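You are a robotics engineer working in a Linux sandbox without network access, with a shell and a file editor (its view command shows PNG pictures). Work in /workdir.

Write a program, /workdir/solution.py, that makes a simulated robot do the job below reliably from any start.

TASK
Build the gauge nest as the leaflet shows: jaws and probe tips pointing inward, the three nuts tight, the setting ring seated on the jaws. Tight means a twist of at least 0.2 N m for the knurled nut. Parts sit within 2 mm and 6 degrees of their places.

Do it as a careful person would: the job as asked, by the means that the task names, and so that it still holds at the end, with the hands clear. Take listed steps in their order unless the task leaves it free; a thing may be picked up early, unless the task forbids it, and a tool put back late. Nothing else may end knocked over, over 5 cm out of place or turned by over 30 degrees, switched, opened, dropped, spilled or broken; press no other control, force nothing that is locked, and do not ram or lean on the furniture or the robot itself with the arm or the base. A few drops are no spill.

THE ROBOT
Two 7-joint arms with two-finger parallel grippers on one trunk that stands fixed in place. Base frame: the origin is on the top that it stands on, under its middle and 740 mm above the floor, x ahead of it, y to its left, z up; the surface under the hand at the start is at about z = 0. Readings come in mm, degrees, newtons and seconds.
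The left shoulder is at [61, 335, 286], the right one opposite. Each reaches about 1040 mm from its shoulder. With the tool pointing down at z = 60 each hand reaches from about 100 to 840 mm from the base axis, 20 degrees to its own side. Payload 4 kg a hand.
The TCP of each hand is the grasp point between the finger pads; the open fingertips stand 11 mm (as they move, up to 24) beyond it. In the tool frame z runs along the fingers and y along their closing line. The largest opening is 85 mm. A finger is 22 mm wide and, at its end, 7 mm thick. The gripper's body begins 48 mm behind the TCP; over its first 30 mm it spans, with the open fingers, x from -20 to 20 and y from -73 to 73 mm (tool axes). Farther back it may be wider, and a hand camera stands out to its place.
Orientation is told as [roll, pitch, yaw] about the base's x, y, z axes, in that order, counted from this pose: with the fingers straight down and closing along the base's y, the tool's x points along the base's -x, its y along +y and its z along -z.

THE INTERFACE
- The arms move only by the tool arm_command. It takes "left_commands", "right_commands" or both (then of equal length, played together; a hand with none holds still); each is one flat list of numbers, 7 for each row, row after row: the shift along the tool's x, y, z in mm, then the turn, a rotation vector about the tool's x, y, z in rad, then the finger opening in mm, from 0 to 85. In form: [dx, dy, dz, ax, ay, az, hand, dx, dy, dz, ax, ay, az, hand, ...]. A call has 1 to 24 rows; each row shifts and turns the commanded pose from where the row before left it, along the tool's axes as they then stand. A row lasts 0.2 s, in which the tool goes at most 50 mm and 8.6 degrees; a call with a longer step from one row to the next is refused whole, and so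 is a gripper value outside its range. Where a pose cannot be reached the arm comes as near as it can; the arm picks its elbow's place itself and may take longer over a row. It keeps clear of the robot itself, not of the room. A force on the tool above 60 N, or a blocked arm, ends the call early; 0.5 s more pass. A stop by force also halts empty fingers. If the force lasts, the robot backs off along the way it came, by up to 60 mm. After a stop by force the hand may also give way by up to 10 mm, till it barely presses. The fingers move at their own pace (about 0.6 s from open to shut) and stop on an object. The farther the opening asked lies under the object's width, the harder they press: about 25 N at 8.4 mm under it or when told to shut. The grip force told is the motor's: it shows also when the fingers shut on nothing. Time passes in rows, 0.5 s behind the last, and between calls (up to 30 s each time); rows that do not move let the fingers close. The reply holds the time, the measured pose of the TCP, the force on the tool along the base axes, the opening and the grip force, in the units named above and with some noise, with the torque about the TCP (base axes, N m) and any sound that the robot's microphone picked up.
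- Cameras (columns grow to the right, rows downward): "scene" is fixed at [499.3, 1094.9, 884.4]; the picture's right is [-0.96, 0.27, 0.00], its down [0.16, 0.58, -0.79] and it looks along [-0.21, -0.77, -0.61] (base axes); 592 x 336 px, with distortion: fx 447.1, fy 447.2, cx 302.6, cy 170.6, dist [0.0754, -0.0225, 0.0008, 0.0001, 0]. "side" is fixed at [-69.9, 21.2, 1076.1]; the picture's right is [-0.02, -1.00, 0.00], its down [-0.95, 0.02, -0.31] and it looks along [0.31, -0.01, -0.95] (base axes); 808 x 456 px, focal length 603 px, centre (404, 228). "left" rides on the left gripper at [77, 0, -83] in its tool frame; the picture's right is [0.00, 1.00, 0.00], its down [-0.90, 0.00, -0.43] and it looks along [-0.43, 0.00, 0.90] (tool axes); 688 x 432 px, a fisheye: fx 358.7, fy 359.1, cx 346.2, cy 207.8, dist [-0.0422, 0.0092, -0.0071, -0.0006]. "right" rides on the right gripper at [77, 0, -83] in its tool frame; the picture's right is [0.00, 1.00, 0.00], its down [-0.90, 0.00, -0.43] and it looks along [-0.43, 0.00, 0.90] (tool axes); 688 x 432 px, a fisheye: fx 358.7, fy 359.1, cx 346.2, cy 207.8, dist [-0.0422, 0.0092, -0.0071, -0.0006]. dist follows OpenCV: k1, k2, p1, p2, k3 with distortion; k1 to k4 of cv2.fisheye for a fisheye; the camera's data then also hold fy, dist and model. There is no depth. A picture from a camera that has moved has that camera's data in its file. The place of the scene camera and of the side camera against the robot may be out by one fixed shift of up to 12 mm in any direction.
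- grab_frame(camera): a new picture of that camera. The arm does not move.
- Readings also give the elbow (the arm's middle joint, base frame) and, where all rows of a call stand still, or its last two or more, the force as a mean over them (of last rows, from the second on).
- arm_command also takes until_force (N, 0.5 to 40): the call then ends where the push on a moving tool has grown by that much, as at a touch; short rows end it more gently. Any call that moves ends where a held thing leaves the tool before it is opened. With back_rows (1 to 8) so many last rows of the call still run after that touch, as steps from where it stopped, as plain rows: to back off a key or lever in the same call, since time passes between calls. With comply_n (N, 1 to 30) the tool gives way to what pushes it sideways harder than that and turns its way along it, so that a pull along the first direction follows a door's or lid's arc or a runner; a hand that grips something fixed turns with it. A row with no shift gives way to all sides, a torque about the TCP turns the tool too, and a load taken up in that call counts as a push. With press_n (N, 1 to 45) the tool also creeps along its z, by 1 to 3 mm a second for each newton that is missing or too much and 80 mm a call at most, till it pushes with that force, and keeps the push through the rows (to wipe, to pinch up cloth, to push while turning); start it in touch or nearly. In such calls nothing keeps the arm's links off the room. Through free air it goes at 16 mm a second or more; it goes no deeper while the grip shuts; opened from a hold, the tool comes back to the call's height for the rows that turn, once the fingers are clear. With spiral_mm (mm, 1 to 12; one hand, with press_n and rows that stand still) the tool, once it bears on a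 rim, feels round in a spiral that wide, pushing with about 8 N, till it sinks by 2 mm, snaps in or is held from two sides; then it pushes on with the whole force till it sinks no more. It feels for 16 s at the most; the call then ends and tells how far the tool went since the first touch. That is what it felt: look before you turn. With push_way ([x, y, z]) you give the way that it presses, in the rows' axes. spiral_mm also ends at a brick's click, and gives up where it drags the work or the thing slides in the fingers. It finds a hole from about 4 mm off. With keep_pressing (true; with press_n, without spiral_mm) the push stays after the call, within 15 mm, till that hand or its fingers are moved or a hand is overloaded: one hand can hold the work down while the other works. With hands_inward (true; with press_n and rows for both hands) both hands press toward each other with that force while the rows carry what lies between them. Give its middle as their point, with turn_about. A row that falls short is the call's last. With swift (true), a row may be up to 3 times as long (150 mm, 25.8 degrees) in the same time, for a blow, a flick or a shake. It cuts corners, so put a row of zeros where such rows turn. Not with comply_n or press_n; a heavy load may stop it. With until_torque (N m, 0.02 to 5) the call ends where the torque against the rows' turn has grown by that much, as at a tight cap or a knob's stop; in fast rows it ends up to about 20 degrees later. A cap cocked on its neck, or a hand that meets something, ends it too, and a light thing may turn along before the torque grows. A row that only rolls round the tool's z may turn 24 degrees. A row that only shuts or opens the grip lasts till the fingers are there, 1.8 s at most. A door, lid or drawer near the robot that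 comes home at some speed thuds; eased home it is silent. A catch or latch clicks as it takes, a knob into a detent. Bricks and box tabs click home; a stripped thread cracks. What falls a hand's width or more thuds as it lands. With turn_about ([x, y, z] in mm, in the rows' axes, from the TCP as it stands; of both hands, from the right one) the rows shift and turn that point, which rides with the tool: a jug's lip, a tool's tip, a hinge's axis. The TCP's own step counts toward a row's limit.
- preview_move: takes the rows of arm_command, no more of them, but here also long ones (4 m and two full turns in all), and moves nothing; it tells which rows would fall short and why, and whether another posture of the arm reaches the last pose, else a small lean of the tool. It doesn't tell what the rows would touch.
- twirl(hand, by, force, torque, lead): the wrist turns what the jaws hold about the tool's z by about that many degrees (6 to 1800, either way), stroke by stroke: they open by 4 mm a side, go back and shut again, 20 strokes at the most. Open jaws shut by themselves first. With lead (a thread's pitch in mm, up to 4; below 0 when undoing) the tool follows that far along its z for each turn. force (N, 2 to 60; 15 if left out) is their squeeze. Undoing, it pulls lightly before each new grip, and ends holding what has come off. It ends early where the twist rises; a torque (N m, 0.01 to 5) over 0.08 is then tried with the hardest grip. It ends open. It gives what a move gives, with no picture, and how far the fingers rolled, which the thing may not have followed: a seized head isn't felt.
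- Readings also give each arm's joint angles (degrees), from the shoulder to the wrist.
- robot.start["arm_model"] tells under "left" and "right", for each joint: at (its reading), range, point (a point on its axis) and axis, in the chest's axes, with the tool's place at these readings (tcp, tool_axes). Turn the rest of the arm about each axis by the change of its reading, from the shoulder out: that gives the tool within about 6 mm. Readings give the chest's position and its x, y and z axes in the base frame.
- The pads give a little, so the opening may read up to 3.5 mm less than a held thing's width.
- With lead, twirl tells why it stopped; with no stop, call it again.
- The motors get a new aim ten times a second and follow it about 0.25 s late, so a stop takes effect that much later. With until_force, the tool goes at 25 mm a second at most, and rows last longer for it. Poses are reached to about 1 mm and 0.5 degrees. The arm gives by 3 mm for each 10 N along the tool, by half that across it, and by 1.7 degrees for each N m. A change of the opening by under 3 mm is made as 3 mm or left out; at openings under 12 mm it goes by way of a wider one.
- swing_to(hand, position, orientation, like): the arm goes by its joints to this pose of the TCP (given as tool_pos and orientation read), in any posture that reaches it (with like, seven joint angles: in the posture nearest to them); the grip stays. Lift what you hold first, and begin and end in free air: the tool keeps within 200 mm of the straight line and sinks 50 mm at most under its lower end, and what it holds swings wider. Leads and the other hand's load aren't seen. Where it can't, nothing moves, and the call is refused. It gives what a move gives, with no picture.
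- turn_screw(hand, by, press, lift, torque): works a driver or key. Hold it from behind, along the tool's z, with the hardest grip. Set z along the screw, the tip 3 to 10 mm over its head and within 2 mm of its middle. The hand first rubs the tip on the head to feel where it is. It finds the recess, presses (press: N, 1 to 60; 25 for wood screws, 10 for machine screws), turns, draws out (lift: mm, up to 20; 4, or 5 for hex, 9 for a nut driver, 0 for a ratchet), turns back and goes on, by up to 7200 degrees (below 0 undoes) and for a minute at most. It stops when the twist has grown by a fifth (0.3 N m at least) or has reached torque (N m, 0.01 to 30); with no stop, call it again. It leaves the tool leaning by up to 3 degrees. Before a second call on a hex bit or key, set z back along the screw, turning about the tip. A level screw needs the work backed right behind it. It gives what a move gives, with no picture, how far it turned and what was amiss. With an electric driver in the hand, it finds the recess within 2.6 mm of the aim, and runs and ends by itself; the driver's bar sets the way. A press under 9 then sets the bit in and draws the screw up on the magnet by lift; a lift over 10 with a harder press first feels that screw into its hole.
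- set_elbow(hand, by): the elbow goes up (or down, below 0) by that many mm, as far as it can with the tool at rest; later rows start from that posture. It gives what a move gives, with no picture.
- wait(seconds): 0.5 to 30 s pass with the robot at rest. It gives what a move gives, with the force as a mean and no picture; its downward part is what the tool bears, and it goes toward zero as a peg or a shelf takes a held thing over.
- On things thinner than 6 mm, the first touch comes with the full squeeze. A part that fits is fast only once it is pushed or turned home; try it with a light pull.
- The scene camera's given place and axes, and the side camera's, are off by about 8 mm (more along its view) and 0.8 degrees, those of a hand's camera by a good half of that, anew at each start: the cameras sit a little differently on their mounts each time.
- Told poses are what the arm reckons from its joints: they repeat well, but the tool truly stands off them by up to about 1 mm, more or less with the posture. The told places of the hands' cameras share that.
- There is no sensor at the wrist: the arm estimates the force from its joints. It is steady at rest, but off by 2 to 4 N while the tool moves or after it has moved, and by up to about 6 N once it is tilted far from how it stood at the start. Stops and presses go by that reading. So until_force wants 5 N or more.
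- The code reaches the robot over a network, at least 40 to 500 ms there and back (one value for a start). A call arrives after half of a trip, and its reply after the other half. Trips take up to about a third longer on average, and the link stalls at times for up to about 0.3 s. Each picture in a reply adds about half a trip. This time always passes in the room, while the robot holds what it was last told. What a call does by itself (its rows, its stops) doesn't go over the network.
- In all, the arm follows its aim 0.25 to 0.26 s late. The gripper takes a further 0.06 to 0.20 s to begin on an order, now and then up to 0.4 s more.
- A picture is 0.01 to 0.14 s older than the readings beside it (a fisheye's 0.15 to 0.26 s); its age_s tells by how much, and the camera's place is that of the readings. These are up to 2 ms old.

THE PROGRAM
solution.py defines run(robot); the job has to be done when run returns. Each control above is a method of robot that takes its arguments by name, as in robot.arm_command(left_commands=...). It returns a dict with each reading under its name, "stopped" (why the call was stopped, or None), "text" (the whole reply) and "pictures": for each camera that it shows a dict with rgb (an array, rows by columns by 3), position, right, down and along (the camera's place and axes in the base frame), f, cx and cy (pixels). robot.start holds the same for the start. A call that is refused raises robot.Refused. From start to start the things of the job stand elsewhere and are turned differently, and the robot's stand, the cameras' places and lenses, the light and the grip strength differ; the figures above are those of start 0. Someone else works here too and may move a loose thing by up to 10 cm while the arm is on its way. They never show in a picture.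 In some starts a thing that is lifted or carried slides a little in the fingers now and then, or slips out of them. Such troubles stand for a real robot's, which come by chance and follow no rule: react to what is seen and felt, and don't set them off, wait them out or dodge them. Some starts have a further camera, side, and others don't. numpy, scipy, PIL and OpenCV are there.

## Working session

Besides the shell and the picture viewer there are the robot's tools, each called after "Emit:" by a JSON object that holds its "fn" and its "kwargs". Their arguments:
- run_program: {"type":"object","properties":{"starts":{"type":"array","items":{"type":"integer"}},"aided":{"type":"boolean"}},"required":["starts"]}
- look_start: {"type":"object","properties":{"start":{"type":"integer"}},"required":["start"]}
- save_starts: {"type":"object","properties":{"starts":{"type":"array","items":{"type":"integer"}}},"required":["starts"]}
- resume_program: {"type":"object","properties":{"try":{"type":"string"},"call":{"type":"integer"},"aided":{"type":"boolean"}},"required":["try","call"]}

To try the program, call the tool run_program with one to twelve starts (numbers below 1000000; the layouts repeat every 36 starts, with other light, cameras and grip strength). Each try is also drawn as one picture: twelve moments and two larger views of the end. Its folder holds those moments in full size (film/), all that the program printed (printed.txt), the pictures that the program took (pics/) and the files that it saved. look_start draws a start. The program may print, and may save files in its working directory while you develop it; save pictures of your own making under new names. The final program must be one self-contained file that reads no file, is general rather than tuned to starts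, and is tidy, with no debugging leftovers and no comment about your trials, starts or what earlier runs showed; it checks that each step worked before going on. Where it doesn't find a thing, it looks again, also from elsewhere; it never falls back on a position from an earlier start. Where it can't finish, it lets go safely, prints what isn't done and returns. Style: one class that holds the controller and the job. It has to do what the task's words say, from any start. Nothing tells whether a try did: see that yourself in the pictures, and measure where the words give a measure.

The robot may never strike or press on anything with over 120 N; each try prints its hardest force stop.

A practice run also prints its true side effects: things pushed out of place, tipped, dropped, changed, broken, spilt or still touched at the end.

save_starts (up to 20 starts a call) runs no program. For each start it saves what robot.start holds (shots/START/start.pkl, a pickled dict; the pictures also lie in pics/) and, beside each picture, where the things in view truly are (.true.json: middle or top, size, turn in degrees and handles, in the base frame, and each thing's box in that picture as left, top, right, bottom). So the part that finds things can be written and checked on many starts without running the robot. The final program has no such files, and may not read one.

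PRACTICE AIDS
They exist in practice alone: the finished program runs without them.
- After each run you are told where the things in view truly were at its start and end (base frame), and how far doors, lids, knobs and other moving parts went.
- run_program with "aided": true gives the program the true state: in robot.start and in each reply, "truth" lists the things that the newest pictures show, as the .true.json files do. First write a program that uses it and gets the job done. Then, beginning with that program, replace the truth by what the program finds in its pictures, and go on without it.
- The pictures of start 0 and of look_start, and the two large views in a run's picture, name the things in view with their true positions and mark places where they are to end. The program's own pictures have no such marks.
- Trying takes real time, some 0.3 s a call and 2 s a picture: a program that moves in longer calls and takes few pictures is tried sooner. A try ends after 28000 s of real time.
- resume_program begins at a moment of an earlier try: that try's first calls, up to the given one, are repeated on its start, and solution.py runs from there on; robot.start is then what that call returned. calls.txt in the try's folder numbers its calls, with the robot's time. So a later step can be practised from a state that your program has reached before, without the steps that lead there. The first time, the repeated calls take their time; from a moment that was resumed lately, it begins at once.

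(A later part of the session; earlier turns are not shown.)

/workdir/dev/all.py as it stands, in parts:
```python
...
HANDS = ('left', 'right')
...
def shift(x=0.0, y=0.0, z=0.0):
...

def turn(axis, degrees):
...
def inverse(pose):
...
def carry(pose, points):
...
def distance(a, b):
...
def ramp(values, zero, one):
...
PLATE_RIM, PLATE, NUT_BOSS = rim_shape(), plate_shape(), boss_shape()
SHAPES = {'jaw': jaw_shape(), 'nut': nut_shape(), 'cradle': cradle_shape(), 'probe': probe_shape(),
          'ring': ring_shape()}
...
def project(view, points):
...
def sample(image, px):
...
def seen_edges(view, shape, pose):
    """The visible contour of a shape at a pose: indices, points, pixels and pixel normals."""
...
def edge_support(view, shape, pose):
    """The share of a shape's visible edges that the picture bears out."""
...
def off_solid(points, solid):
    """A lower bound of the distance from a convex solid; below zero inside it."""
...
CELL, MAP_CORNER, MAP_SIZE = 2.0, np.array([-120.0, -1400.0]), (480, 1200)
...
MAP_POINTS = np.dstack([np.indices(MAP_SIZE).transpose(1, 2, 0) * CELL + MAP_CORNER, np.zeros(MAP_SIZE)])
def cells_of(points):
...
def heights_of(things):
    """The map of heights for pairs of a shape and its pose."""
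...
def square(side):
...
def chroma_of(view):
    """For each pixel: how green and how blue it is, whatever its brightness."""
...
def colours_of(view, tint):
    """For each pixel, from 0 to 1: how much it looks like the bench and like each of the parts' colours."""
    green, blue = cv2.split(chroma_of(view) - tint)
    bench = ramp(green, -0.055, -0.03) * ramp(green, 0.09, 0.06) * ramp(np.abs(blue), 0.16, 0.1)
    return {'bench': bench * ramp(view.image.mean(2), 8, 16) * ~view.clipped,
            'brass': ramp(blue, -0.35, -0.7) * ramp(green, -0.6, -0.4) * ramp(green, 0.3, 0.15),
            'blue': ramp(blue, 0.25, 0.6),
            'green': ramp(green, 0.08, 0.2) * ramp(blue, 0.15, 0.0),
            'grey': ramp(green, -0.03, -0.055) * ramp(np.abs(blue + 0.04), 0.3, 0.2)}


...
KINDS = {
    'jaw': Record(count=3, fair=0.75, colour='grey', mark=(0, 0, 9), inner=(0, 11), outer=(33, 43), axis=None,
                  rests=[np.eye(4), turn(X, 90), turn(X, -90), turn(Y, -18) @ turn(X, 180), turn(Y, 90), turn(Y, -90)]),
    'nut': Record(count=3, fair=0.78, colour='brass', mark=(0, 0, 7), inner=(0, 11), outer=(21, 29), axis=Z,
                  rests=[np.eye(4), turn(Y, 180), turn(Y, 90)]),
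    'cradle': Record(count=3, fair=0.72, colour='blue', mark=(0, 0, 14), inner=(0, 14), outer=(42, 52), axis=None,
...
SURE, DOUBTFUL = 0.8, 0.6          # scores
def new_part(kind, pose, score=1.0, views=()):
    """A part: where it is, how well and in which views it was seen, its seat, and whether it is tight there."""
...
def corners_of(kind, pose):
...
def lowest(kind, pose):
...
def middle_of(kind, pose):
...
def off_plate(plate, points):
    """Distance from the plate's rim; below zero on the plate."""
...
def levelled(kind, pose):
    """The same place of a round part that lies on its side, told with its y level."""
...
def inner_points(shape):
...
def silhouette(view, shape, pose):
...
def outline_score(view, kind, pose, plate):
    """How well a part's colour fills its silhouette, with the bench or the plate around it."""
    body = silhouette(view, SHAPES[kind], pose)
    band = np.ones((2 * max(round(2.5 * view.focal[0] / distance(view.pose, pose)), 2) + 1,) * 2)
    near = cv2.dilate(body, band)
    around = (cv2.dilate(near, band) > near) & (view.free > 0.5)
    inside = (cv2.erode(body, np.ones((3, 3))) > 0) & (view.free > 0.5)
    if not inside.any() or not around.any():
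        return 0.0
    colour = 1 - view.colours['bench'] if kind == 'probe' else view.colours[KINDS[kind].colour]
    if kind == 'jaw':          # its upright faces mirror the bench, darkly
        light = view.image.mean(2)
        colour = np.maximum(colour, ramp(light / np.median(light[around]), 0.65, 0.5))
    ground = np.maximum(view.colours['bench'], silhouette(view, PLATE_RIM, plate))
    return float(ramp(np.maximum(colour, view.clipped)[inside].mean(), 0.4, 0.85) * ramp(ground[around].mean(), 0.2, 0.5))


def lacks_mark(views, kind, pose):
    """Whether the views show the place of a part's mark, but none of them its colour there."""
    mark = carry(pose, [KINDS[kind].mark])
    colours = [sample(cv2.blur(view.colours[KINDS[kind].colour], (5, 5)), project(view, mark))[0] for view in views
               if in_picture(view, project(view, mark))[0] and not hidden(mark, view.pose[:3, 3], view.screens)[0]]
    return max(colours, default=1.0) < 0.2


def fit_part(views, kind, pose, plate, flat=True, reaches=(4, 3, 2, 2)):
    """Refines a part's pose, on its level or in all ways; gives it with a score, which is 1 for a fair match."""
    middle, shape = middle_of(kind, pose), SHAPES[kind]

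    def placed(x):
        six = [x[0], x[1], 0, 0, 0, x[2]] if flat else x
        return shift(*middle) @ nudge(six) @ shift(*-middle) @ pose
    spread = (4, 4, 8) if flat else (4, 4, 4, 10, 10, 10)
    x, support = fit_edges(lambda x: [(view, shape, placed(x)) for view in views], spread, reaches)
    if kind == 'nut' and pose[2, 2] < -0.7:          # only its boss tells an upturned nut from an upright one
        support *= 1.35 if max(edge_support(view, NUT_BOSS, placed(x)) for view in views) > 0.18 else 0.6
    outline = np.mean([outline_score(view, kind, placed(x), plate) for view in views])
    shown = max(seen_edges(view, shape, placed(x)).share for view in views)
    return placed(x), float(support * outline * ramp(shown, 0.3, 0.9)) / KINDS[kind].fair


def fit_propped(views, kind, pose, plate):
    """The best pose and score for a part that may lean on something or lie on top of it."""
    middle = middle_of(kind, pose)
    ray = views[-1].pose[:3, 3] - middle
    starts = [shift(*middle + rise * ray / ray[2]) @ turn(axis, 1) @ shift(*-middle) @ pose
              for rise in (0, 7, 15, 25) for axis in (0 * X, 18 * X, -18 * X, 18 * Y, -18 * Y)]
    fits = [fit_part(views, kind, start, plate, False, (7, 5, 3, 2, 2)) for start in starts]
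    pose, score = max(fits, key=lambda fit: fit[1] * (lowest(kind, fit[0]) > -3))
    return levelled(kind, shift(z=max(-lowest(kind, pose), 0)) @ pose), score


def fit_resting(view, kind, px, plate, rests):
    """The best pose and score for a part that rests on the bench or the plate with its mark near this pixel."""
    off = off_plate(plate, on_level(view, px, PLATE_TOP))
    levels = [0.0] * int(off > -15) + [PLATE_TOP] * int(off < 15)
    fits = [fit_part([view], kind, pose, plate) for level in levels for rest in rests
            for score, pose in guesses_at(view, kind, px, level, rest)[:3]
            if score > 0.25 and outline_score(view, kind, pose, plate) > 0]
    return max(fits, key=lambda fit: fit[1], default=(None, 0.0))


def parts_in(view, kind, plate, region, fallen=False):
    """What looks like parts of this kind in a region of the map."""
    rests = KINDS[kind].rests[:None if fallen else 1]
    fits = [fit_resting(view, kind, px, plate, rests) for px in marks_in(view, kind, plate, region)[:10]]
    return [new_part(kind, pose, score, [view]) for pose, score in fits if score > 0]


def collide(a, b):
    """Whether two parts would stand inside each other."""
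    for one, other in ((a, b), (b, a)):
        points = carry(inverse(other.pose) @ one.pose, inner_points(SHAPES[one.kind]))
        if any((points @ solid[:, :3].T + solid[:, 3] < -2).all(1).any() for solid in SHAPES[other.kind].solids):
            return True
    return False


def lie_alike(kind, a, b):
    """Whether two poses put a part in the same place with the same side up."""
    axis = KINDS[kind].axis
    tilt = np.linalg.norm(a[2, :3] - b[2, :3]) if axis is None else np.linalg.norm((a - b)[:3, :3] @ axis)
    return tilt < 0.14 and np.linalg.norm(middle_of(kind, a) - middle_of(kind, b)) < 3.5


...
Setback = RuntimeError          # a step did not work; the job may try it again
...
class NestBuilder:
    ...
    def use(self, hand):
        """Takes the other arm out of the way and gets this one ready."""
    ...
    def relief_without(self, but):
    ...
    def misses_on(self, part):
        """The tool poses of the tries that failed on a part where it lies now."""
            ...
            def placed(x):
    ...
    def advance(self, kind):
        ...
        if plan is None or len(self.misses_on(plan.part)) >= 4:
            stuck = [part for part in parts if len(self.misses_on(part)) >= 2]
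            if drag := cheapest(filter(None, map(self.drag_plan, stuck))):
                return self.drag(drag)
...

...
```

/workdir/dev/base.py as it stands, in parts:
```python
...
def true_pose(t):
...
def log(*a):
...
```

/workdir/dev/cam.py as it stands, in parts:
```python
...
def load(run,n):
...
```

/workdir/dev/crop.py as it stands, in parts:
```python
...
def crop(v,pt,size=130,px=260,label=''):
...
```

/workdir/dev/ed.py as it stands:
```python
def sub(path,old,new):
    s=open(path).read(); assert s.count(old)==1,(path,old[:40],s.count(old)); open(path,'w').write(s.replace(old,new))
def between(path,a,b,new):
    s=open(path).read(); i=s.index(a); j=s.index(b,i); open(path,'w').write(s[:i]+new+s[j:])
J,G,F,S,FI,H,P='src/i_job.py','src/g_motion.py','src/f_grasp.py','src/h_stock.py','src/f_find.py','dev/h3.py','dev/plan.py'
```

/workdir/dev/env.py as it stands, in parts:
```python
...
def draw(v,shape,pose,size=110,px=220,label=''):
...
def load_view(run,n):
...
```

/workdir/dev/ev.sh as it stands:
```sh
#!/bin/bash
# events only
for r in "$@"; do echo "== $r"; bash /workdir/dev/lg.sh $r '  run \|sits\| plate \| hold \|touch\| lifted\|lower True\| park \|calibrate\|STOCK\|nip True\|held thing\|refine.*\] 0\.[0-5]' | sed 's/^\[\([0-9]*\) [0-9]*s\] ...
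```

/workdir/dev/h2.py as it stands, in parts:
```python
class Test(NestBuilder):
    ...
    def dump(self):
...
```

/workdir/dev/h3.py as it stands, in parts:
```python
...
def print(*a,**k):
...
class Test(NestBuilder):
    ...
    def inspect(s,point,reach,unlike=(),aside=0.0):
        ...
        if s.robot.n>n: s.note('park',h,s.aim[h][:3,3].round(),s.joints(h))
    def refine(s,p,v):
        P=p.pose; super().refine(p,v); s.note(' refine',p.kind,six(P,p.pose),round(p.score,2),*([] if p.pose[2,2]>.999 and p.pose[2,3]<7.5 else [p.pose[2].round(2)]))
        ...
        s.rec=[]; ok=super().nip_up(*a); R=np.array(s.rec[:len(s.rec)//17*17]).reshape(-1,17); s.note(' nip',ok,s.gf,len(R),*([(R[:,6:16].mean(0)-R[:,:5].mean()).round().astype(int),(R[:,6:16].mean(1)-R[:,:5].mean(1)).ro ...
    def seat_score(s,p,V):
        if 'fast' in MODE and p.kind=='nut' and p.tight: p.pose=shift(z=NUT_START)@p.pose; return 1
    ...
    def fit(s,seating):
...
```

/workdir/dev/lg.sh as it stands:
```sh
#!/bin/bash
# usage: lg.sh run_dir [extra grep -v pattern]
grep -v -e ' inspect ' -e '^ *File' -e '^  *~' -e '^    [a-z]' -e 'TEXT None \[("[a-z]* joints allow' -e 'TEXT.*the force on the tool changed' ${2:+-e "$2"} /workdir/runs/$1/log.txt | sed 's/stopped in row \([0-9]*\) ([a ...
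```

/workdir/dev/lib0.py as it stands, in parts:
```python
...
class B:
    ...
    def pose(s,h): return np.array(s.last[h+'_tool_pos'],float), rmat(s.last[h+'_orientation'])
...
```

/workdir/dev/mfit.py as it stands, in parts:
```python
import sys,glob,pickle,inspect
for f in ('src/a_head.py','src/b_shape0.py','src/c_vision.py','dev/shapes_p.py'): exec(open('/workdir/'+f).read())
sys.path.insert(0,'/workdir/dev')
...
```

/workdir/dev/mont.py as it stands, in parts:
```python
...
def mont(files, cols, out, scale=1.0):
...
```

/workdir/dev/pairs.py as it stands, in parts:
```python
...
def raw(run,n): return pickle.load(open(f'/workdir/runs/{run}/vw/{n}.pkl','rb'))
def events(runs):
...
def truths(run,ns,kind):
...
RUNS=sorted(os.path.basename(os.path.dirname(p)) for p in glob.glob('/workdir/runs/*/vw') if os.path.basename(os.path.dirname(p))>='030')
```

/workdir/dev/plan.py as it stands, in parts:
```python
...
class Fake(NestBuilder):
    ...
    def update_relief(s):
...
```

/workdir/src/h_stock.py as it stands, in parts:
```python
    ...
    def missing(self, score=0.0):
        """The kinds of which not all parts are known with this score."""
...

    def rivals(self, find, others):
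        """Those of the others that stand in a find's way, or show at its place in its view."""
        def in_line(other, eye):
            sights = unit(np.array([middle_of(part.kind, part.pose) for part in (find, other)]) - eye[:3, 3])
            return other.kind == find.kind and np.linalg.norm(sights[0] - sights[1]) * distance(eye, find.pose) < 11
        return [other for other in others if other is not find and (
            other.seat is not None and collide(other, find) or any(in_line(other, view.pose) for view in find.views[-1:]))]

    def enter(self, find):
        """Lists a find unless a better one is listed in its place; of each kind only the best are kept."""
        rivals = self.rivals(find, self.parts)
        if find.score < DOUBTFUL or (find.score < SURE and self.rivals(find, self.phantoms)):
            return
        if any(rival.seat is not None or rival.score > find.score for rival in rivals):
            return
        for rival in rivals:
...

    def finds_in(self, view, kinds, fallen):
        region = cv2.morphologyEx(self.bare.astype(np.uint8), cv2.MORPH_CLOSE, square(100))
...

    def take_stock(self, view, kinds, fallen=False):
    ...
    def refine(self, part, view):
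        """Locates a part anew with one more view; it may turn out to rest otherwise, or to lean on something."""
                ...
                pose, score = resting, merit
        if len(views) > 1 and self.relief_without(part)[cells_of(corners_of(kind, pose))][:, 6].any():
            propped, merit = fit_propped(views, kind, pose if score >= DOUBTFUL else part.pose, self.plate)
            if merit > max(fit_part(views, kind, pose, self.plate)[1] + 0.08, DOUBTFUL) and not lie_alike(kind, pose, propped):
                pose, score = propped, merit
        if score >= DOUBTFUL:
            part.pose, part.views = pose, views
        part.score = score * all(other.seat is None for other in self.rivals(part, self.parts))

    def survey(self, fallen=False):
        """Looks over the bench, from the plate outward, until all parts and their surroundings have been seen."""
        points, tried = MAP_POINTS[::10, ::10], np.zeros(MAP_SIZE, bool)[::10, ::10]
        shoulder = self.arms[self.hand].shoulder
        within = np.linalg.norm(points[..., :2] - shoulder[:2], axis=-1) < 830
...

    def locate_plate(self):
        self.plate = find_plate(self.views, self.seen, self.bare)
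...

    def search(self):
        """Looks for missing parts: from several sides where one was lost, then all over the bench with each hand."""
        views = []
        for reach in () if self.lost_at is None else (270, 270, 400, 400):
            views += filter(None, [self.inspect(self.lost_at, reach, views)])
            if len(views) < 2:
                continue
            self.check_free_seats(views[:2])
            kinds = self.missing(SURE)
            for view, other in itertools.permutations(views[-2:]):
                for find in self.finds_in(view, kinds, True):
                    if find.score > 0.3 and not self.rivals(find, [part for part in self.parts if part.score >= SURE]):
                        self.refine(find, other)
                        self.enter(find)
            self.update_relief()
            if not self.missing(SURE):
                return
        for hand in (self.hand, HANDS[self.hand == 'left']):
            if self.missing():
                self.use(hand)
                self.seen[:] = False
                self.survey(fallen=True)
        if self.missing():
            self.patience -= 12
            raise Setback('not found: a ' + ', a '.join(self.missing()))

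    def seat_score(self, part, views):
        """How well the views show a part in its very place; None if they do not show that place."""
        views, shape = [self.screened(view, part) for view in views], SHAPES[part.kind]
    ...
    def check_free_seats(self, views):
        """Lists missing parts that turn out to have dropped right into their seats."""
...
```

```bash
cd /workdir && cat > dev/evalp.py <<'EOF'
exec(open('/workdir/dev/pairs.py').read())
part_no,parts_n=int(sys.argv[1]),int(sys.argv[2])
class B(NestBuilder):
    def __init__(s,d):
        s.plate,s.parts,s.phantoms=d['plate'],d['parts'],[]
        s.bare=np.ones(MAP_SIZE,bool); s.fixtures=heights_of([(PLATE,s.plate)])
out=[]
for run,kind,ns in events(RUNS)[part_no::parts_n]:
    d=raw(run,ns[0]); b=B(d); V=[load_view(run,n) for n in ns[:2]]
    known=[middle_of(p.kind,p.pose) for p in d['parts'] if p.kind==kind]
    T=[t for t in truths(run,ns,kind) if not any(np.linalg.norm(k-t['centre'])<10 for k in known)]
    rows=[]
    for view,other in itertools.permutations(V):
        for f in b.finds_in(view,[kind],True):
            if f.score>0.3 and not b.rivals(f,[p for p in b.parts if p.score>=SURE]):
                s1=f.score; b.refine(f,other); s2=f.score
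                back=[fit_part([v],kind,f.pose,b.plate) for v in (view,other)]
                s3=[sc*lie_alike(kind,f.pose,p) for p,sc in back]
                j=fit_part(V,kind,f.pose,b.plate)[1]
                err=min([np.linalg.norm(middle_of(kind,f.pose)-t['centre']) for t in T],default=999)
                rows.append((round(err),round(s1,2),round(s2,2),round(s3[0],2),round(s3[1],2),round(j,2),f.pose))
    out.append((run,kind,ns,T,rows))
pickle.dump(out,open(f'/tmp/ev{part_no}.pkl','wb'))
EOF
export OMP_NUM_THREADS=1 OPENBLAS_NUM_THREADS=1; time (python3 dev/evalp.py 0 2 & python3 dev/evalp.py 1 2; wait)
cat > dev/showp.py <<'EOF'
import pickle,numpy as np
O=sorted(pickle.load(open('/tmp/ev0.pkl','rb'))+pickle.load(open('/tmp/ev1.pkl','rb')),key=lambda o:(o[1],o[0],o[2]))
for run,kind,ns,T,rows in O:
    tr=[r for r in rows if r[0]<5]; fa=[r for r in rows if r[0]>=5 and r[2]>=0.6]
    f=lambda r:'%d:%.2f/%.2f,%.2f/%.2f'%(r[0],r[1],r[3],r[4],r[5])
    if not tr or max(min(r[3],r[4]) for r in tr)<0.9 or fa:
        print(run[:3],run[-2:],kind,ns[0],[t['tilt'] for t in T],'T',*map(f,sorted(tr,key=lambda r:-r[5])[:1]),'F',*map(f,sorted(fa,key=lambda r:-r[5])[:2]))
EOF
python3 dev/showp.py
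```

```text
030 67 cradle 1127 [54] T F 11:0.52/0.40,0.67/0.48
030 62 jaw 38 [90] T 1:0.44/0.43,0.00/0.21 F
030 62 jaw 134 [90, 90] T 1:1.02/1.02,1.00/0.99 F 83:0.33/0.02,0.73/0.20
030 63 jaw 40 [90] T 1:1.03/1.00,1.12/1.05 F 95:0.56/0.46,0.75/0.60 48:0.37/0.18,0.66/0.37
030 63 jaw 73 [90] T 1:0.96/0.93,0.74/0.86 F
030 64 jaw 36 [0] T 2:1.11/1.11,1.02/0.97 F 95:0.37/0.25,0.62/0.40
030 64 jaw 98 [90] T 1:1.27/1.27,0.00/0.63 F 163:0.36/0.36,0.61/0.54 190:0.39/0.16,0.69/0.34
030 65 jaw 39 [90] T 1:1.08/1.08,0.68/0.86 F 49:0.49/0.86,0.39/0.60
030 65 jaw 93 [0] T 1:0.82/1.07,1.04/0.81 F 86:0.66/0.89,0.59/0.71 78:0.59/0.84,0.66/0.67
030 66 jaw 35 [0] T 1:1.00/0.98,1.03/0.97 F 177:0.78/0.86,0.47/0.80 177:0.75/0.85,0.50/0.79
030 66 jaw 65 [0] T 1:1.03/1.04,1.14/1.05 F 245:0.43/0.45,1.00/0.71 246:0.66/0.45,1.00/0.70
030 66 jaw 140 [0] T 1:1.00/1.00,1.07/1.07 F 102:0.37/0.01,0.67/0.24
030 67 jaw 60 [0] T 1:1.08/1.10,1.09/1.05 F 64:0.53/0.18,0.93/0.39 105:0.35/0.19,0.61/0.32
030 67 jaw 77 [0] T 1:1.13/1.13,1.07/1.06 F 70:0.94/0.47,0.73/0.61 69:0.48/0.19,0.94/0.45
030 67 jaw 144 [0] T 1:1.12/1.11,1.09/1.08 F 84:0.93/0.93,0.74/0.72 83:0.64/0.73,0.93/0.72
030 68 jaw 41 [0] T 1:1.05/1.05,1.19/1.12 F 151:0.54/0.48,0.73/0.51 160:0.54/0.32,0.80/0.47
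030 69 jaw 76 [0] T 1:1.12/1.11,1.12/1.12 F 18:0.83/0.66,0.63/0.68 47:0.55/0.50,0.80/0.59
030 63 nut 192 [0] T 0:1.16/1.15,0.83/1.02 F
030 65 nut 228 [0] T 0:0.84/0.84,1.19/1.02 F
030 65 nut 280 [90] T 0:0.85/0.79,1.02/0.87 F
030 66 nut 184 [43] T 2:0.68/0.56,0.72/0.62 F
030 67 nut 277 [90] T F
030 62 probe 551 [79] T 0:0.82/0.83,1.51/1.12 F
030 65 probe 487 [13] T 1:1.43/1.38,0.79/1.11 F
real	8m9.743s
user	15m33.084s
sys	0m0.466s
```

```bash
cd /workdir && cat > dev/q.py <<'EOF'
exec(open('/workdir/dev/pairs.py').read())
O=pickle.load(open('/tmp/ev0.pkl','rb'))+pickle.load(open('/tmp/ev1.pkl','rb'))
Fa=sorted([(max(r[3],r[4])+min(r[3],r[4]),run,kind,ns,r) for run,kind,ns,T,rows in O for r in rows if r[0]>=5],key=lambda x:-x[0])
ims=[]; seen=set()
for s,run,kind,ns,r in Fa:
    key=(run,ns[0],r[0]//5)
    if key in seen: continue
    seen.add(key)
    for n,sc in zip(ns[:2],r[3:5]): ims.append(draw(load_view(run,n),SHAPES[kind],r[6],size=120,px=200,label=f'{run[-2:]} {n} {r[3]:.2f} {r[4]:.2f}'))
    if len(ims)>=18: break
mont(ims,6,'v/a.png')
EOF
python3 dev/q.py
```

```text
(no output)
```

View /workdir/v/a.png

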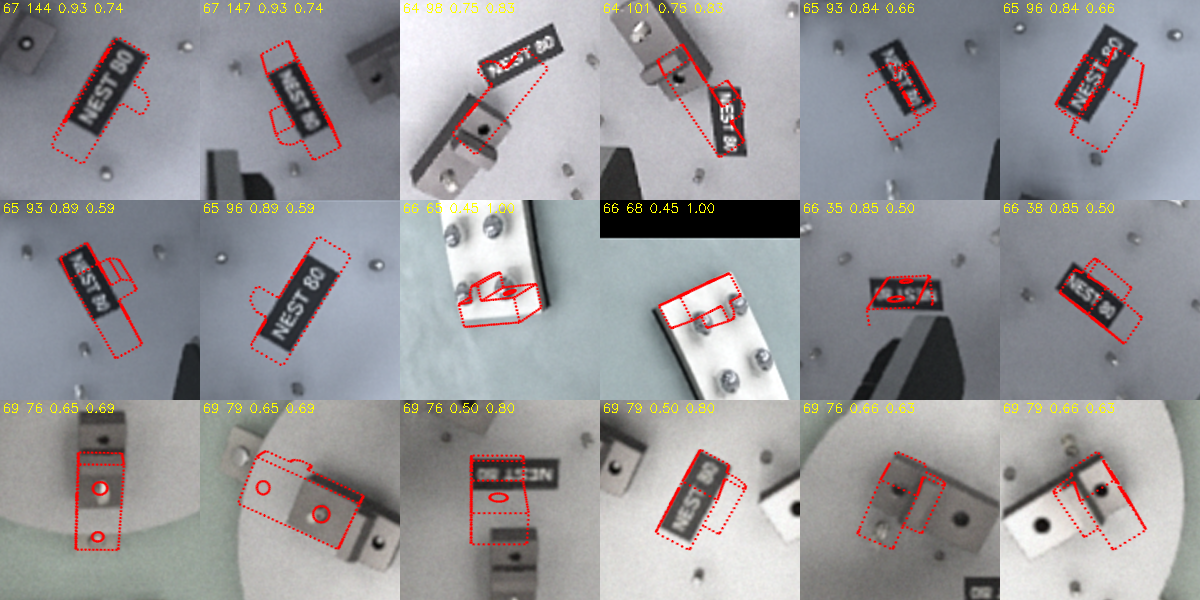

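```bash
cd /workdir && cat > dev/q.py <<'EOF'
exec(open('/workdir/dev/pairs.py').read())
O=pickle.load(open('/tmp/ev0.pkl','rb'))+pickle.load(open('/tmp/ev1.pkl','rb'))
def clutter(view,kind,pose):
    body=silhouette(view,SHAPES[kind],pose); px=np.round(seen_edges(view,SHAPES[kind],pose).px).astype(int)
    m=np.zeros_like(body); m[px[:,1],px[:,0]]=1
    faces=(cv2.erode(body,np.ones((5,5)))>cv2.dilate(m,np.ones((7,7))))&(view.free>0.5)
    light=np.log(view.image.mean(2)+12); sl=80*np.hypot(*np.gradient(light))
    return (ramp(sl[faces],3,7).mean() if faces.any() else 0),faces.sum()
R=[]
for run,kind,ns,T,rows in O:
    if kind not in('jaw','cradle','ring'): continue
    V=[load_view(run,n) for n in ns[:2]]
    for r in rows:
        if max(r[3:5])>0.65: R+=[(kind,r[0]<5,max(r[3:5]),*clutter(v,kind,r[6])) for v in V]
for kind in('jaw','cradle','ring'):
  for t in (True,False):
    c=np.array([r[3] for r in R if r[0]==kind and r[1]==t])
    if len(c): print(kind,t,len(c),np.percentile(c,[5,25,50,75,90,97,100]).round(2))
EOF
python3 dev/q.py
```

```text
jaw True 70 [0.   0.   0.   0.02 0.03 0.04 0.06]
jaw False 90 [0.   0.18 0.3  0.52 0.69 0.73 0.89]
cradle True 60 [0.   0.   0.   0.01 0.04 0.05 0.05]
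cradle False 2 [0.16 0.19 0.22 0.26 0.28 0.29 0.3 ]
ring True 12 [0.   0.   0.   0.01 0.01 0.02 0.02]
```

```bash
cd /workdir && cat > dev/q.py <<'EOF'
exec(open('dev/ed.py').read())
sub(FI,'''def lacks_mark(''','''def clutter(view, kind, pose):
    """The share of a part's plain faces on which the picture shows edges."""
    columns, rows = np.round(seen_edges(view, SHAPES[kind], pose).px).astype(int).T
    lines = np.zeros(view.clipped.shape, np.uint8)
    lines[rows, columns] = 1
    faces = cv2.erode(silhouette(view, SHAPES[kind], pose), np.ones((5, 5))) > cv2.dilate(lines, np.ones((7, 7)))
    slopes = 80 * np.hypot(*np.gradient(np.log(view.image.mean(2) + 12)))[faces & (view.free > 0.5)]
    return ramp(slopes, 3, 7).sum() / (len(slopes) + 10)


def lacks_mark(''')
EOF
python3 dev/q.py
cat > dev/q.py <<'EOF'
exec(open('/workdir/dev/pairs.py').read())
ims=[]
for run,kind,ns in (('030_start63','probe',(583,586,632,636,677,684,690,772)),('030_start67','nut',(296,342,383,399,415,584,658,856)),('030_start67','probe',(1405,1408))):
    have=sorted(int(f[:-4]) for f in os.listdir(f'runs/{run}/vw'))
    for n in ns:
        n=max(k for k in have if k<=n); v=load_view(run,n); P=[p for p in raw(run,n)['parts'] if p.kind==kind and p.seat is None]
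        p=min(P,key=lambda p:np.linalg.norm(project(v,p.pose[:3,3])-v.centre))
        ims.append(draw(v,SHAPES[kind],p.pose,size=140,px=200,label=f'{n} {p.score:.2f} now {fit_part([v],kind,p.pose,v.plate)[1]:.2f}'))
mont(ims,6,'v/a.png')
EOF
python3 dev/q.py
```

```text
(no output)
```

View /workdir/v/a.png

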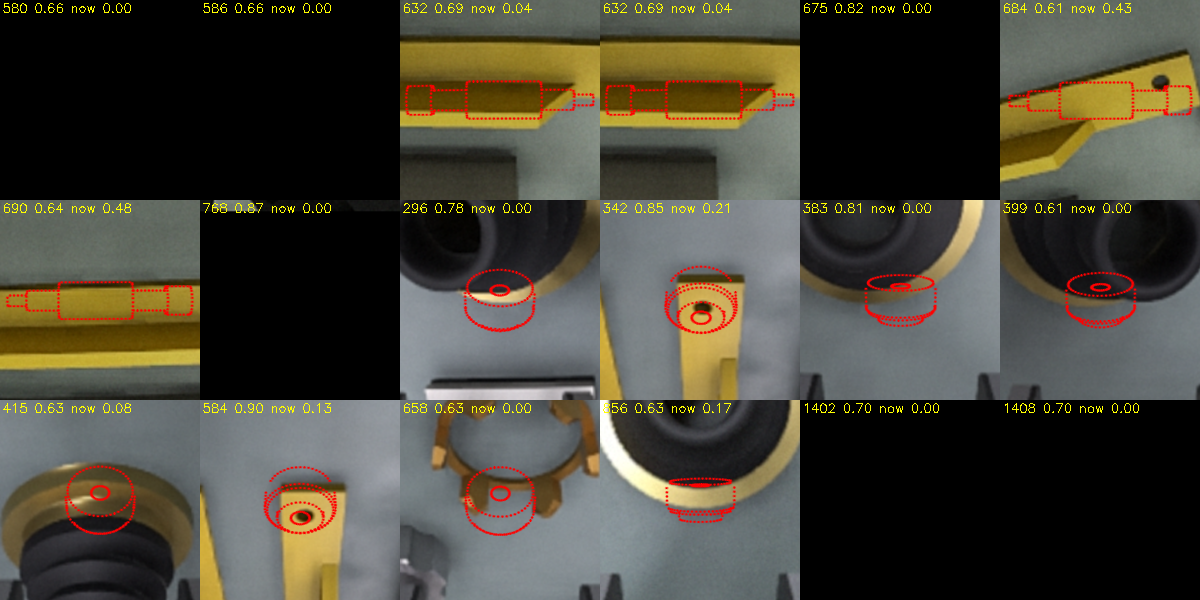

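```bash
cd /workdir && W=100 bash dev/ev.sh 030_start63 | sed -n '/TOSSED probe/,/^586/p' | cut -c1-80 | head -40; cat > dev/q.py <<'EOF'
exec(open('/workdir/dev/pairs.py').read())
run='030_start63'; ims=[]
for n in [n for n in sorted(int(f[:-4]) for f in os.listdir(f'runs/{run}/vw')) if 434<n<815]:
    d=raw(run,n); t=[t for t in d['truth'] if t['name']=='gauge probe' and np.hypot(t['centre'][0]-350,t['centre'][1]+305)<30]
    if t and np.linalg.norm(d['pose'][:3,3]-t[0]['centre'])<330 and len(ims)<12:
        v=load_view(run,n); f=[p for p in parts_in(v,'probe',v.plate,off_plate(v.plate,MAP_POINTS)<0,True) if np.linalg.norm(p.pose[:3,3]-t[0]['centre'])<20]
        ims.append(crop(v,t[0]['centre'],size=150,px=200,label=f'{n} z{t[0]["centre"][2]:.0f} '+' '.join('%.2f'%p.score for p in f)))
mont(ims,6,'v/a.png')
EOF
python3 dev/q.py
```

```text
434 ! TOSSED probe [335 -313 109.]
440 rf probe [-0.3 -0.5 0 0 0 1.6] 1.02
446 P right probe [277 -454 7.] tilt 0 w 14 cost 69 seat 0
450 ! a probe is no longer where it was seen
529 P left probe [323 927 7.] tilt 0 w 14 cost 98 seat 1
533 ! a probe is no longer where it was seen
533 P right probe [489 -682 7.] tilt 0 w 14 cost 149 seat 2
537 rf probe [-3.8 2.7 0 0 0 -1] 1.43
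549 spiral [372.4 -359.2 68.8] F [-2 1 1.] Mz 0.09 w 13.9 err [0 0
550 spiral [377 -356.5 57.1] F [-1 0 1.] Mz 0.04 w 13.9 err [0 0
550 rel [377 -356 39.] 2
554 P right probe [239 -454 7.] tilt 8 w 14 cost 49 MOVE
558 rf probe [-0.1 -0.4 0 0 0 -0.2] 1.1
565 rel [380 -500 7.] None
567 P right probe [380 -500 7.] tilt 0 w 14 cost 68 seat 0
571 rf probe [0.7 0 0 0 0 -2.3] 0.71
582 rel [378 -221 39.] 0
586 ! no way to grasp a probe x2
```

View /workdir/v/a.png

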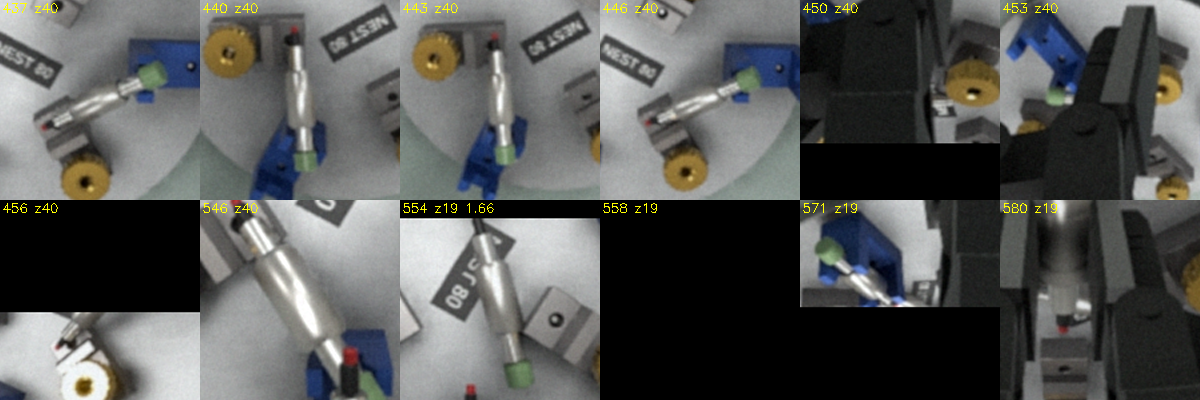

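```bash
cd /workdir && cat dev/base.py | head -30; cat > dev/q.py <<'EOF'
exec(open('/workdir/dev/pairs.py').read())
R=[]
for run in RUNS:
    ns=sorted(int(f[:-4]) for f in os.listdir(f'runs/{run}/vw'))
    for n in ns[6::4]:
        d=raw(run,n); T=[t for t in d['truth'] if t['name']=='gauge probe' and t['centre'][2]<9 and np.linalg.norm(d['pose'][:3,3]-t['centre'])<460]
        if not T: continue
        v=load_view(run,n); ch=chroma_of(v)-d['tint']
        for t in T:
            P=true_pose(t); e=seen_edges(v,SHAPES['probe'],P)
            if e.share<0.95: continue
            P,sc=fit_part([v],'probe',P,v.plate)
            body=silhouette(v,SHAPES['probe'],P); ins=cv2.erode(body,np.ones((3,3)))>0
            g=sample(cv2.blur(ch,(3,3)),project(v,carry(P,[KINDS['probe'].mark])))[0]
            R.append((distance(v.pose,P),sc,edge_support(v,SHAPES['probe'],P),outline_score(v,'probe',P,v.plate),1-v.colours['bench'][ins].mean(),v.colours['brass'][ins].mean(),*g))
R=np.array(R); np.set_printoptions(suppress=True,linewidth=150)
for m in (R[:,0]<220,R[:,0]>=220): print(m.sum()); print(np.percentile(R[m],[1,5,25,50,95,99],axis=0).round(2))
EOF
python3 dev/q.py
```

```text
import json, pickle, time
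np.set_printoptions(suppress=True, precision=2, linewidth=200)
NAMES={'stepped jaw':'jaw','knurled nut':'nut','probe cradle':'cradle','gauge probe':'probe','setting ring':'ring'}
def layout_of(robot):
    D=json.load(open('/workdir/dev/layouts.json'))
    key=np.array(robot.start['right_tool_pos']+robot.start['left_tool_pos'])
    k=min(D,key=lambda k:np.abs(np.array(D[k]['key'])-key).sum())
    log('layout',k,np.abs(np.array(D[k]['key'])-key).sum())
    return D[k]
def true_pose(t):
    k=NAMES[t['name']]
    P=shift(*t['centre'][:2],7.0 if k=='probe' else 0)@turn(Z,t['yaw']+(180 if k in('jaw','probe') else 0))
    return P@shift(1.2) if k=='probe' else P
def dev_heights(L):
    px,py=L['plate']; H=np.zeros(MAP_SIZE,np.int16); x,y=MAP_POINTS[...,0],MAP_POINTS[...,1]
    for cx,cy,half in ((px+265,py-100,290),(px+249,py+488,215)):
        T=[t for t in L['things'] if t['name']=='leaflet' and abs(t['centre'][1]-cy)<150]
        if T: cx,cy,half=*T[0]['centre'][:2],215
        m=(np.abs(y-cy)<half)&(x>cx-110); H[m]=np.maximum(H[m],np.clip(2*(x[m]-cx+110),0,275))
    H[np.hypot(x-px-55,y-py-316)<45]=70
    H[(np.abs(x-px+45)<62)&(np.abs(y-py+394)<27)]=23
    H[(y<py-660)|(x>px+400)]=2000
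    return H
def keep(name,view,**more):
    v=dict(vars(view)); v['image']=np.clip(255*(view.image/255)**(1/1.4),0,255).round().astype(np.uint8) if 'rgb' not in v else None; v.update(more)
    pickle.dump(v,open(f'v_{name}.pkl','wb'))
_make_view=make_view
def make_view(p):
    v=_make_view(p); v.rgb=np.array(p['rgb']); return v
def log(*a):
24
[[165.37   0.9    0.44   0.94   0.82   0.     0.07  -0.22]
 [172.89   1.02   0.52   1.     0.85   0.     0.1   -0.22]
 [189.04   1.17   0.55   1.     0.89   0.     0.18  -0.2 ]
 [197.73   1.33   0.59   1.     0.92   0.     0.21  -0.19]
 [218.44   1.76   0.77   1.     0.96   0.     0.24  -0.15]
 [219.76   1.8    0.78   1.     0.97   0.     0.24  -0.15]]
82
[[225.06   0.31   0.39   0.21   0.5    0.    -0.    -0.21]
 [246.33   0.81   0.43   0.64   0.69   0.     0.08  -0.2 ]
 [285.97   1.04   0.52   0.99   0.84   0.     0.16  -0.19]
 [343.92   1.22   0.58   1.     0.89   0.     0.2   -0.18]
 [444.2    1.57   0.78   1.     0.97   0.01   0.24  -0.13]
 [448.06   1.89   0.84   1.     0.98   0.01   0.25  -0.03]]
```

```bash
cd /workdir && cat > dev/q.py <<'EOF'
exec(open('dev/ed.py').read())
sub(FI,"'green': ramp(green, 0.08, 0.2) * ramp(blue, 0.15, 0.0),","'green': ramp(green, 0.08, 0.2) * ramp(blue, 0.15, 0.0) * ramp(blue, -0.65, -0.45),") if "'green': ramp" in open(FI).read() else sub('src/a_head.py',"'green': ramp(green, 0.08, 0.2) * ramp(blue, 0.15, 0.0),","'green': ramp(green, 0.08, 0.2) * ramp(blue, 0.15, 0.0) * ramp(blue, -0.65, -0.45),")
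sub(FI,'''    colour = 1 - view.colours['bench'] if kind == 'probe' else view.colours[KINDS[kind].colour]
    if kind == 'jaw':          # its upright faces mirror the bench, darkly
        light = view.image.mean(2)
        colour = np.maximum(colour, ramp(light / np.median(light[around]), 0.65, 0.5))
''','''    colour, light = view.colours[KINDS[kind].colour], view.image.mean(2)
    if kind == 'probe':        # bright steel, but for its tail
        colour = 1 - np.max([view.colours[name] for name in ('bench', 'brass', 'blue')], axis=0)
    if kind == 'jaw':          # its upright faces mirror the bench, darkly
        colour = np.maximum(colour, ramp(light / np.median(light[around]), 0.65, 0.5))
''')
sub(FI,'''    outline = np.mean([outline_score(view, kind, placed(x), plate) for view in views])
''','''    if kind not in ('nut', 'probe'):
        support *= 1 - 0.5 * ramp(np.mean([clutter(view, kind, placed(x)) for view in views]), 0.08, 0.22)
    outline = np.mean([outline_score(view, kind, placed(x), plate) for view in views])
''')
EOF
python3 dev/q.py; grep -n "'green'" src/*.py | cut -c1-150
cat > dev/q.py <<'EOF'
exec(open('/workdir/dev/pairs.py').read())
class B(NestBuilder):
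    def __init__(s,d):
        s.plate,s.parts,s.phantoms=d['plate'],d['parts'],[]
        s.bare=np.ones(MAP_SIZE,bool); s.fixtures=heights_of([(PLATE,s.plate)])
for run,kind,ns,pt in (('030_start63','probe',(437,440),(346,-328,40)),('030_start67','cradle',(1127,1130),(294,-419,29))):
    V=[load_view(run,n) for n in ns]; b=B(raw(run,ns[0]))
    for v,o in itertools.permutations(V):
        t=time.time(); F=b.finds_in(v,[kind],True); print('t',round(time.time()-t,1))
        for f in F:
            if np.linalg.norm(f.pose[:2,3]-pt[:2])<40:
                s1=f.score; t=time.time(); P,sc=fit_propped([v,o],kind,f.pose,b.plate); print(middle_of(kind,f.pose).round(),round(s1,2),'->',middle_of(kind,P).round(),P[2,:3].round(2),round(sc,2),round(time.time()-t,1))
EOF
python3 dev/q.py
```

```text
src/f_find.py:26:            'green': ramp(green, 0.08, 0.2) * ramp(blue, 0.15, 0.0) * ramp(blue, -0.65, -0.45),
src/f_find.py:78:    'probe': Record(count=3, fair=0.42, colour='green', mark=(-31, 0, 0), inner=(0, 4), outer=(11, 16), axis=X,
t 0.5
[ 340. -333.   19.] 1.33 -> [ 340. -334.   19.] [-0.04  0.    1.  ] 1.03 1.1
t 0.4
[ 359. -337.   19.] 1.13 -> [ 358. -337.   20.] [0.01 0.   1.  ] 0.83 1.1
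t 2.8
[ 284. -419.   23.] 0.48 -> [ 284. -419.   24.] [-1.   -0.03 -0.03] 0.25 1.1
t 2.0
[ 278. -424.   23.] 0.26 -> [ 278. -424.   23.] [-1.   -0.01 -0.01] 0.19 1.1
```

```bash
cd /workdir && cat > dev/q.py <<'EOF'
exec(open('dev/ed.py').read())
between(FI,'def fit_propped(','def fit_resting(','''def fits_propped(views, kind, pose, eye, plate):
    """Poses and scores for a part that seems to be at this pose from the eye, but may lean or lie on top of something."""
    middle = middle_of(kind, pose)
    ray, axes = eye - middle, pose[:3, :3].T[np.argsort(np.abs(pose[2, :3]))[:2]]
    leans = [np.eye(4)] + [turn(axis, angle) for axis in axes for angle in (-36, -18, 18, 36)]
    for rise, lean in itertools.product((0, 7, 14, 22, 31), leans):
        start = shift(*middle + rise * ray / ray[2]) @ lean @ shift(*-middle) @ pose
        found, score = fit_part(views, kind, start, plate, False, (7, 5, 3, 2, 2))
        if score > DOUBTFUL and lowest(kind, found) > -3:
            yield levelled(kind, shift(z=max(-lowest(kind, found), 0)) @ found), score


''')
between(FI,'def collide(','def lie_alike(','''def reaches_into(one, other):
    points = carry(inverse(other.pose) @ one.pose, inner_points(SHAPES[one.kind]))
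    return any((points @ solid[:, :3].T + solid[:, 3] < -2).all(1).any() for solid in SHAPES[other.kind].solids)


''')
between(S,'    def rivals(','    def enter(','''    def rivals(self, find, others):
        """Those of the others that show at the same place as a find, in its view."""
        view = find.views[-1]

        def spot(part):
            return project(view, middle_of(part.kind, part.pose))
        reach = 11 * view.focal[0] / distance(view.pose, find.pose)
        return [other for other in others if other.kind == find.kind and np.linalg.norm(spot(other) - spot(find)) < reach]

    def has_room(self, kind, pose):
        """Whether a part could be at this pose without standing inside a fitted one."""
        part = new_part(kind, pose)
        return not any(reaches_into(part, other) or reaches_into(other, part) for other in self.parts if other.seat is not None)

''')
between(S,'    def finds_in(','    def refine(','''    def take_stock(self, view, kinds):
        for kind in kinds:
            for find in parts_in(view, kind, self.plate, self.bench_region(0), KINDS[kind].rests[:1]):
                self.enter(find)
        self.update_relief()

    def bench_region(self, margin):
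        region = cv2.morphologyEx(self.bare.astype(np.uint8), cv2.MORPH_CLOSE, square(100))
        return (cv2.dilate(region, square(margin)) > 0) | (off_plate(self.plate, MAP_POINTS) < 0)

    def candidates(self, view, least):
        """The few things in a view that look most like a missing part, however it may lie."""
        sure = [part for part in self.parts if part.score >= SURE]
        finds = [find for kind in self.missing(SURE)
                 for find in parts_in(view, kind, self.plate, self.bench_region(40), KINDS[kind].rests)
                 if find.score > least and not self.rivals(find, sure + self.phantoms * (find.score < SURE))]
        return sorted(finds, key=lambda find: -find.score)[:4]

    def follow_up(self, view):
        """Goes to look closely at what may be a missing part, and lists it if that bears it out."""
        for find in self.candidates(view, 0.45):
            if find.kind in self.missing(SURE) and (closer := self.inspect(find.pose[:3, 3] * [1, 1, 0], 260, find.views)):
                self.refine(find, closer)
                self.enter(find)
                self.phantoms += [find] * (find.score < DOUBTFUL)
        self.update_relief()

''')
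between(S,"        if len(views) > 1 and self.relief_without","    def survey(",'''        if len(views) > 1 and self.relief_without(part)[cells_of(corners_of(kind, pose))][:, 6].any():
            start, seen_in = (pose, view) if score >= max(part.score - 0.1, DOUBTFUL) else (part.pose, views[-2])
            fits = [fit for fit in fits_propped(views, kind, start, seen_in.pose[:3, 3], self.plate) if self.has_room(kind, fit[0])]
            propped, merit = max(fits, key=lambda fit: fit[1], default=(pose, 0.0))
            if (merit > self.has_room(kind, pose) * fit_part(views, kind, pose, self.plate)[1] + 0.08
                    and (score < DOUBTFUL or not lie_alike(kind, pose, propped))):
                pose, score = propped, merit
        part.score = score * self.has_room(kind, pose)
        if part.score >= DOUBTFUL:
            part.pose, part.views = pose, views

''')
between(S,'    def survey(','    def locate_plate(','''    def sweep(self, focus, done):
        """Gives views of the bench that this hand has within reach, from a focus outward, but for the points done()."""
        points, tried = MAP_POINTS[::10, ::10], np.zeros(MAP_SIZE, bool)[::10, ::10]
        within = np.linalg.norm(points[..., :2] - self.arms[self.hand].shoulder[:2], axis=-1) < 830
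        within &= ~np.any([off_solid(points + 5 * Z, pillar) < 10 for pillar in self.pillars], axis=0)
        for _ in range(20):
            near_bench = cv2.dilate(self.bare.astype(np.uint8), square(100))[::10, ::10] > 0
            wanted = within & near_bench & ~self.seen[::10, ::10] & ~tried & ~done(points)
            crowd = cv2.GaussianBlur(wanted.astype(np.float32), (0, 0), 5) * wanted
            if crowd.max() < 0.06:
                return
            crowd *= (crowd >= 0.06) / (150 + np.linalg.norm(points - focus(), axis=-1)) ** 2
            point = points[np.unravel_index(crowd.argmax(), crowd.shape)]
            tried |= np.linalg.norm(points - point, axis=-1) < 70
            yield from filter(None, [self.inspect(point, 430)])

    def survey(self):
        """Looks over the bench until the plate, all parts and their surroundings have been seen."""
        def focus():
            return self.plate[:3, 3] - 200 * Y if self.calibrated else self.arms[self.hand].shoulder * [1, 0.5, 0] + 250 * X

        def done(points):
            aside = np.all([np.linalg.norm(points - part.pose[:3, 3], axis=-1) > 170 for part in self.parts], axis=0)
            return (points[..., 0] <= 0) | (aside & (not self.missing(SURE)))
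        for view in self.sweep(focus, done):
            views = [view]
            if not self.calibrated:
                self.views.append(view)
                views = self.views if self.locate_plate() else []
            for view in views:
                if view.hand in self.calibrated:
                    self.take_stock(view, KINDS)

''')
between(S,'    def search(','    def seat_score(','''    def search(self):
        """Looks for missing parts: from several sides where one was lost, then all around the plate with each hand."""
        def done(points):
            return (points[..., 0] < -70) | (off_plate(self.plate, points) > 700) | (not self.missing(SURE))
        views = []
        for reach in () if self.lost_at is None else (270, 270, 400, 400):
            views += filter(None, [self.inspect(self.lost_at, reach, views)])
            if len(views) < 2:
                continue
            self.check_free_seats(views[:2])
            for view, other in itertools.permutations(views[-2:]):
                for find in self.candidates(view, 0.2):
                    self.refine(find, other)
                    self.enter(find)
            self.update_relief()
            if not self.missing(SURE):
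                return
        for hand in (self.hand, HANDS[self.hand == 'left']):
            if self.missing():
                self.use(hand)
                self.seen[:] = False
                for view in self.sweep(lambda: self.plate[:3, 3] if self.lost_at is None else self.lost_at, done):
                    self.follow_up(view)
        if self.missing():
            self.patience -= 12
            raise Setback('not found: a ' + ', a '.join(self.missing()))

''')
between(FI,'def parts_in(','    fits = [fit_resting(view, kind, px','''def parts_in(view, kind, plate, region, rests):
    """What looks like parts of this kind, resting in one of these ways, in a region of the map."""
''')
sub(J,"stuck = [part for part in parts if len(self.misses_on(part)) >= 2]","stuck = [part for part in parts if len(self.misses_on(part)) >= 2 and part.score >= 0.7 and len(part.views) > 1]")
sub('dev/evalp.py',"""        for f in b.finds_in(view,[kind],True):
            if f.score>0.3 and not b.rivals(f,[p for p in b.parts if p.score>=SURE]):""","""        for f in b.candidates(view,0.2):
            if f.kind==kind:""")
EOF
python3 dev/q.py; grep -n "fallen\|finds_in\|fit_propped\|collide" src/*.py dev/h3.py dev/plan.py dev/turn.py | cut -c1-160
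export OMP_NUM_THREADS=1 OPENBLAS_NUM_THREADS=1; time (python3 dev/evalp.py 0 2 & python3 dev/evalp.py 1 2; wait); python3 dev/showp.py
```

```text
Still running in the background as job /tmp/bash_jobs.1000/eab5c30d2ec5 (pid 7961).
```

```bash
cat /tmp/bash_jobs.1000/eab5c30d2ec5/stdout /tmp/bash_jobs.1000/eab5c30d2ec5/stderr; cd /workdir; cat > dev/q.py <<'EOF'
exec(open('/workdir/dev/pairs.py').read())
import cProfile,pstats
v=load_view('030_start67',144); o=load_view('030_start67',147)
pr=cProfile.Profile(); pr.enable()
F=parts_in(v,'jaw',v.plate,np.ones(MAP_SIZE,bool),KINDS['jaw'].rests); list(fits_propped([v,o],'jaw',F[0].pose,v.pose[:3,3],v.plate))
pr.disable(); print(len(F)); pstats.Stats(pr).sort_stats('cumtime').print_stats(14)
EOF
OMP_NUM_THREADS=1 python3 dev/q.py | grep -v '^$' | cut -c1-130 | tail -18
```

```text
030 67 cradle 1127 [54] T F
030 62 jaw 38 [90] T F
030 63 jaw 73 [90] T 1:0.96/0.93,0.74/0.86 F
030 64 jaw 36 [0] T 2:1.11/1.11,1.02/0.97 F 95:0.37/0.15,0.62/0.37
030 64 jaw 98 [90] T 1:1.27/1.27,0.00/0.63 F
030 65 jaw 39 [90] T 1:1.08/1.08,0.68/0.86 F
030 65 jaw 93 [0] T 1:0.57/1.07,1.02/0.80 F 204:0.53/0.53,0.58/0.59
030 66 jaw 35 [0] T 1:1.00/0.98,1.03/0.97 F 169:0.59/0.83,0.00/0.76
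030 66 jaw 140 [0] T 1:1.00/1.00,1.07/1.07 F 78:0.31/0.19,0.61/0.35
030 67 jaw 144 [0] T 1:1.12/1.11,1.09/1.08 F 86:0.55/0.71,0.71/0.70 87:0.55/0.66,0.73/0.70
030 69 jaw 76 [0] T 1:1.12/1.11,1.12/1.12 F 56:0.41/0.17,0.75/0.32 44:0.38/0.12,0.74/0.24
030 63 nut 192 [0] T 0:1.16/1.15,0.83/1.02 F
030 65 nut 228 [0] T 0:0.84/0.84,1.19/1.02 F
030 65 nut 280 [90] T 0:0.85/0.79,1.02/0.87 F
030 67 nut 277 [90] T F
030 69 nut 147 [40] T 4:0.69/1.04,0.83/0.93 F 6:0.86/0.98,1.01/0.95
030 62 probe 551 [79] T 0:0.82/0.83,1.51/1.12 F
030 63 probe 437 [111, 50] T 0:1.33/1.09,1.02/1.11 F 11:1.13/0.84,1.05/0.87
030 65 probe 487 [13] T 1:1.43/1.38,0.79/1.11 F

real	9m43.498s
user	19m5.927s
sys	0m0.548s
         2408055 function calls (2407785 primitive calls) in 17.539 seconds
   Ordered by: cumulative time
   List reduced from 214 to 14 due to restriction <14>
   ncalls  tottime  percall  cumtime  percall filename:lineno(function)
        1    0.001    0.001   15.561   15.561 /workdir/dev/all.py:934(parts_in)
       10    0.004    0.000   15.504    1.550 /workdir/dev/all.py:924(fit_resting)
       72    3.253    0.045    9.148    0.127 /workdir/dev/all.py:827(guesses_at)
      225    0.012    0.000    6.796    0.030 /workdir/dev/all.py:894(fit_part)
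   169124    5.619    0.000    5.619    0.000 {method 'reduce' of 'numpy.ufunc' objects}
     7852    0.011    0.000    4.377    0.001 {method 'mean' of 'numpy.ndarray' objects}
     4302    0.274    0.000    4.249    0.001 /workdir/dev/all.py:372(seen_edges)
      486    0.398    0.001    3.132    0.006 /workdir/dev/all.py:858(outline_score)
     8604    1.725    0.000    3.080    0.000 /workdir/dev/all.py:340(hidden)
      225    0.124    0.001    2.525    0.011 /workdir/dev/all.py:414(fit_edges)
      270    0.439    0.002    2.268    0.008 /workdir/dev/all.py:876(clutter)
        1    0.001    0.001    1.977    1.977 /workdir/dev/all.py:912(fits_propped)
```

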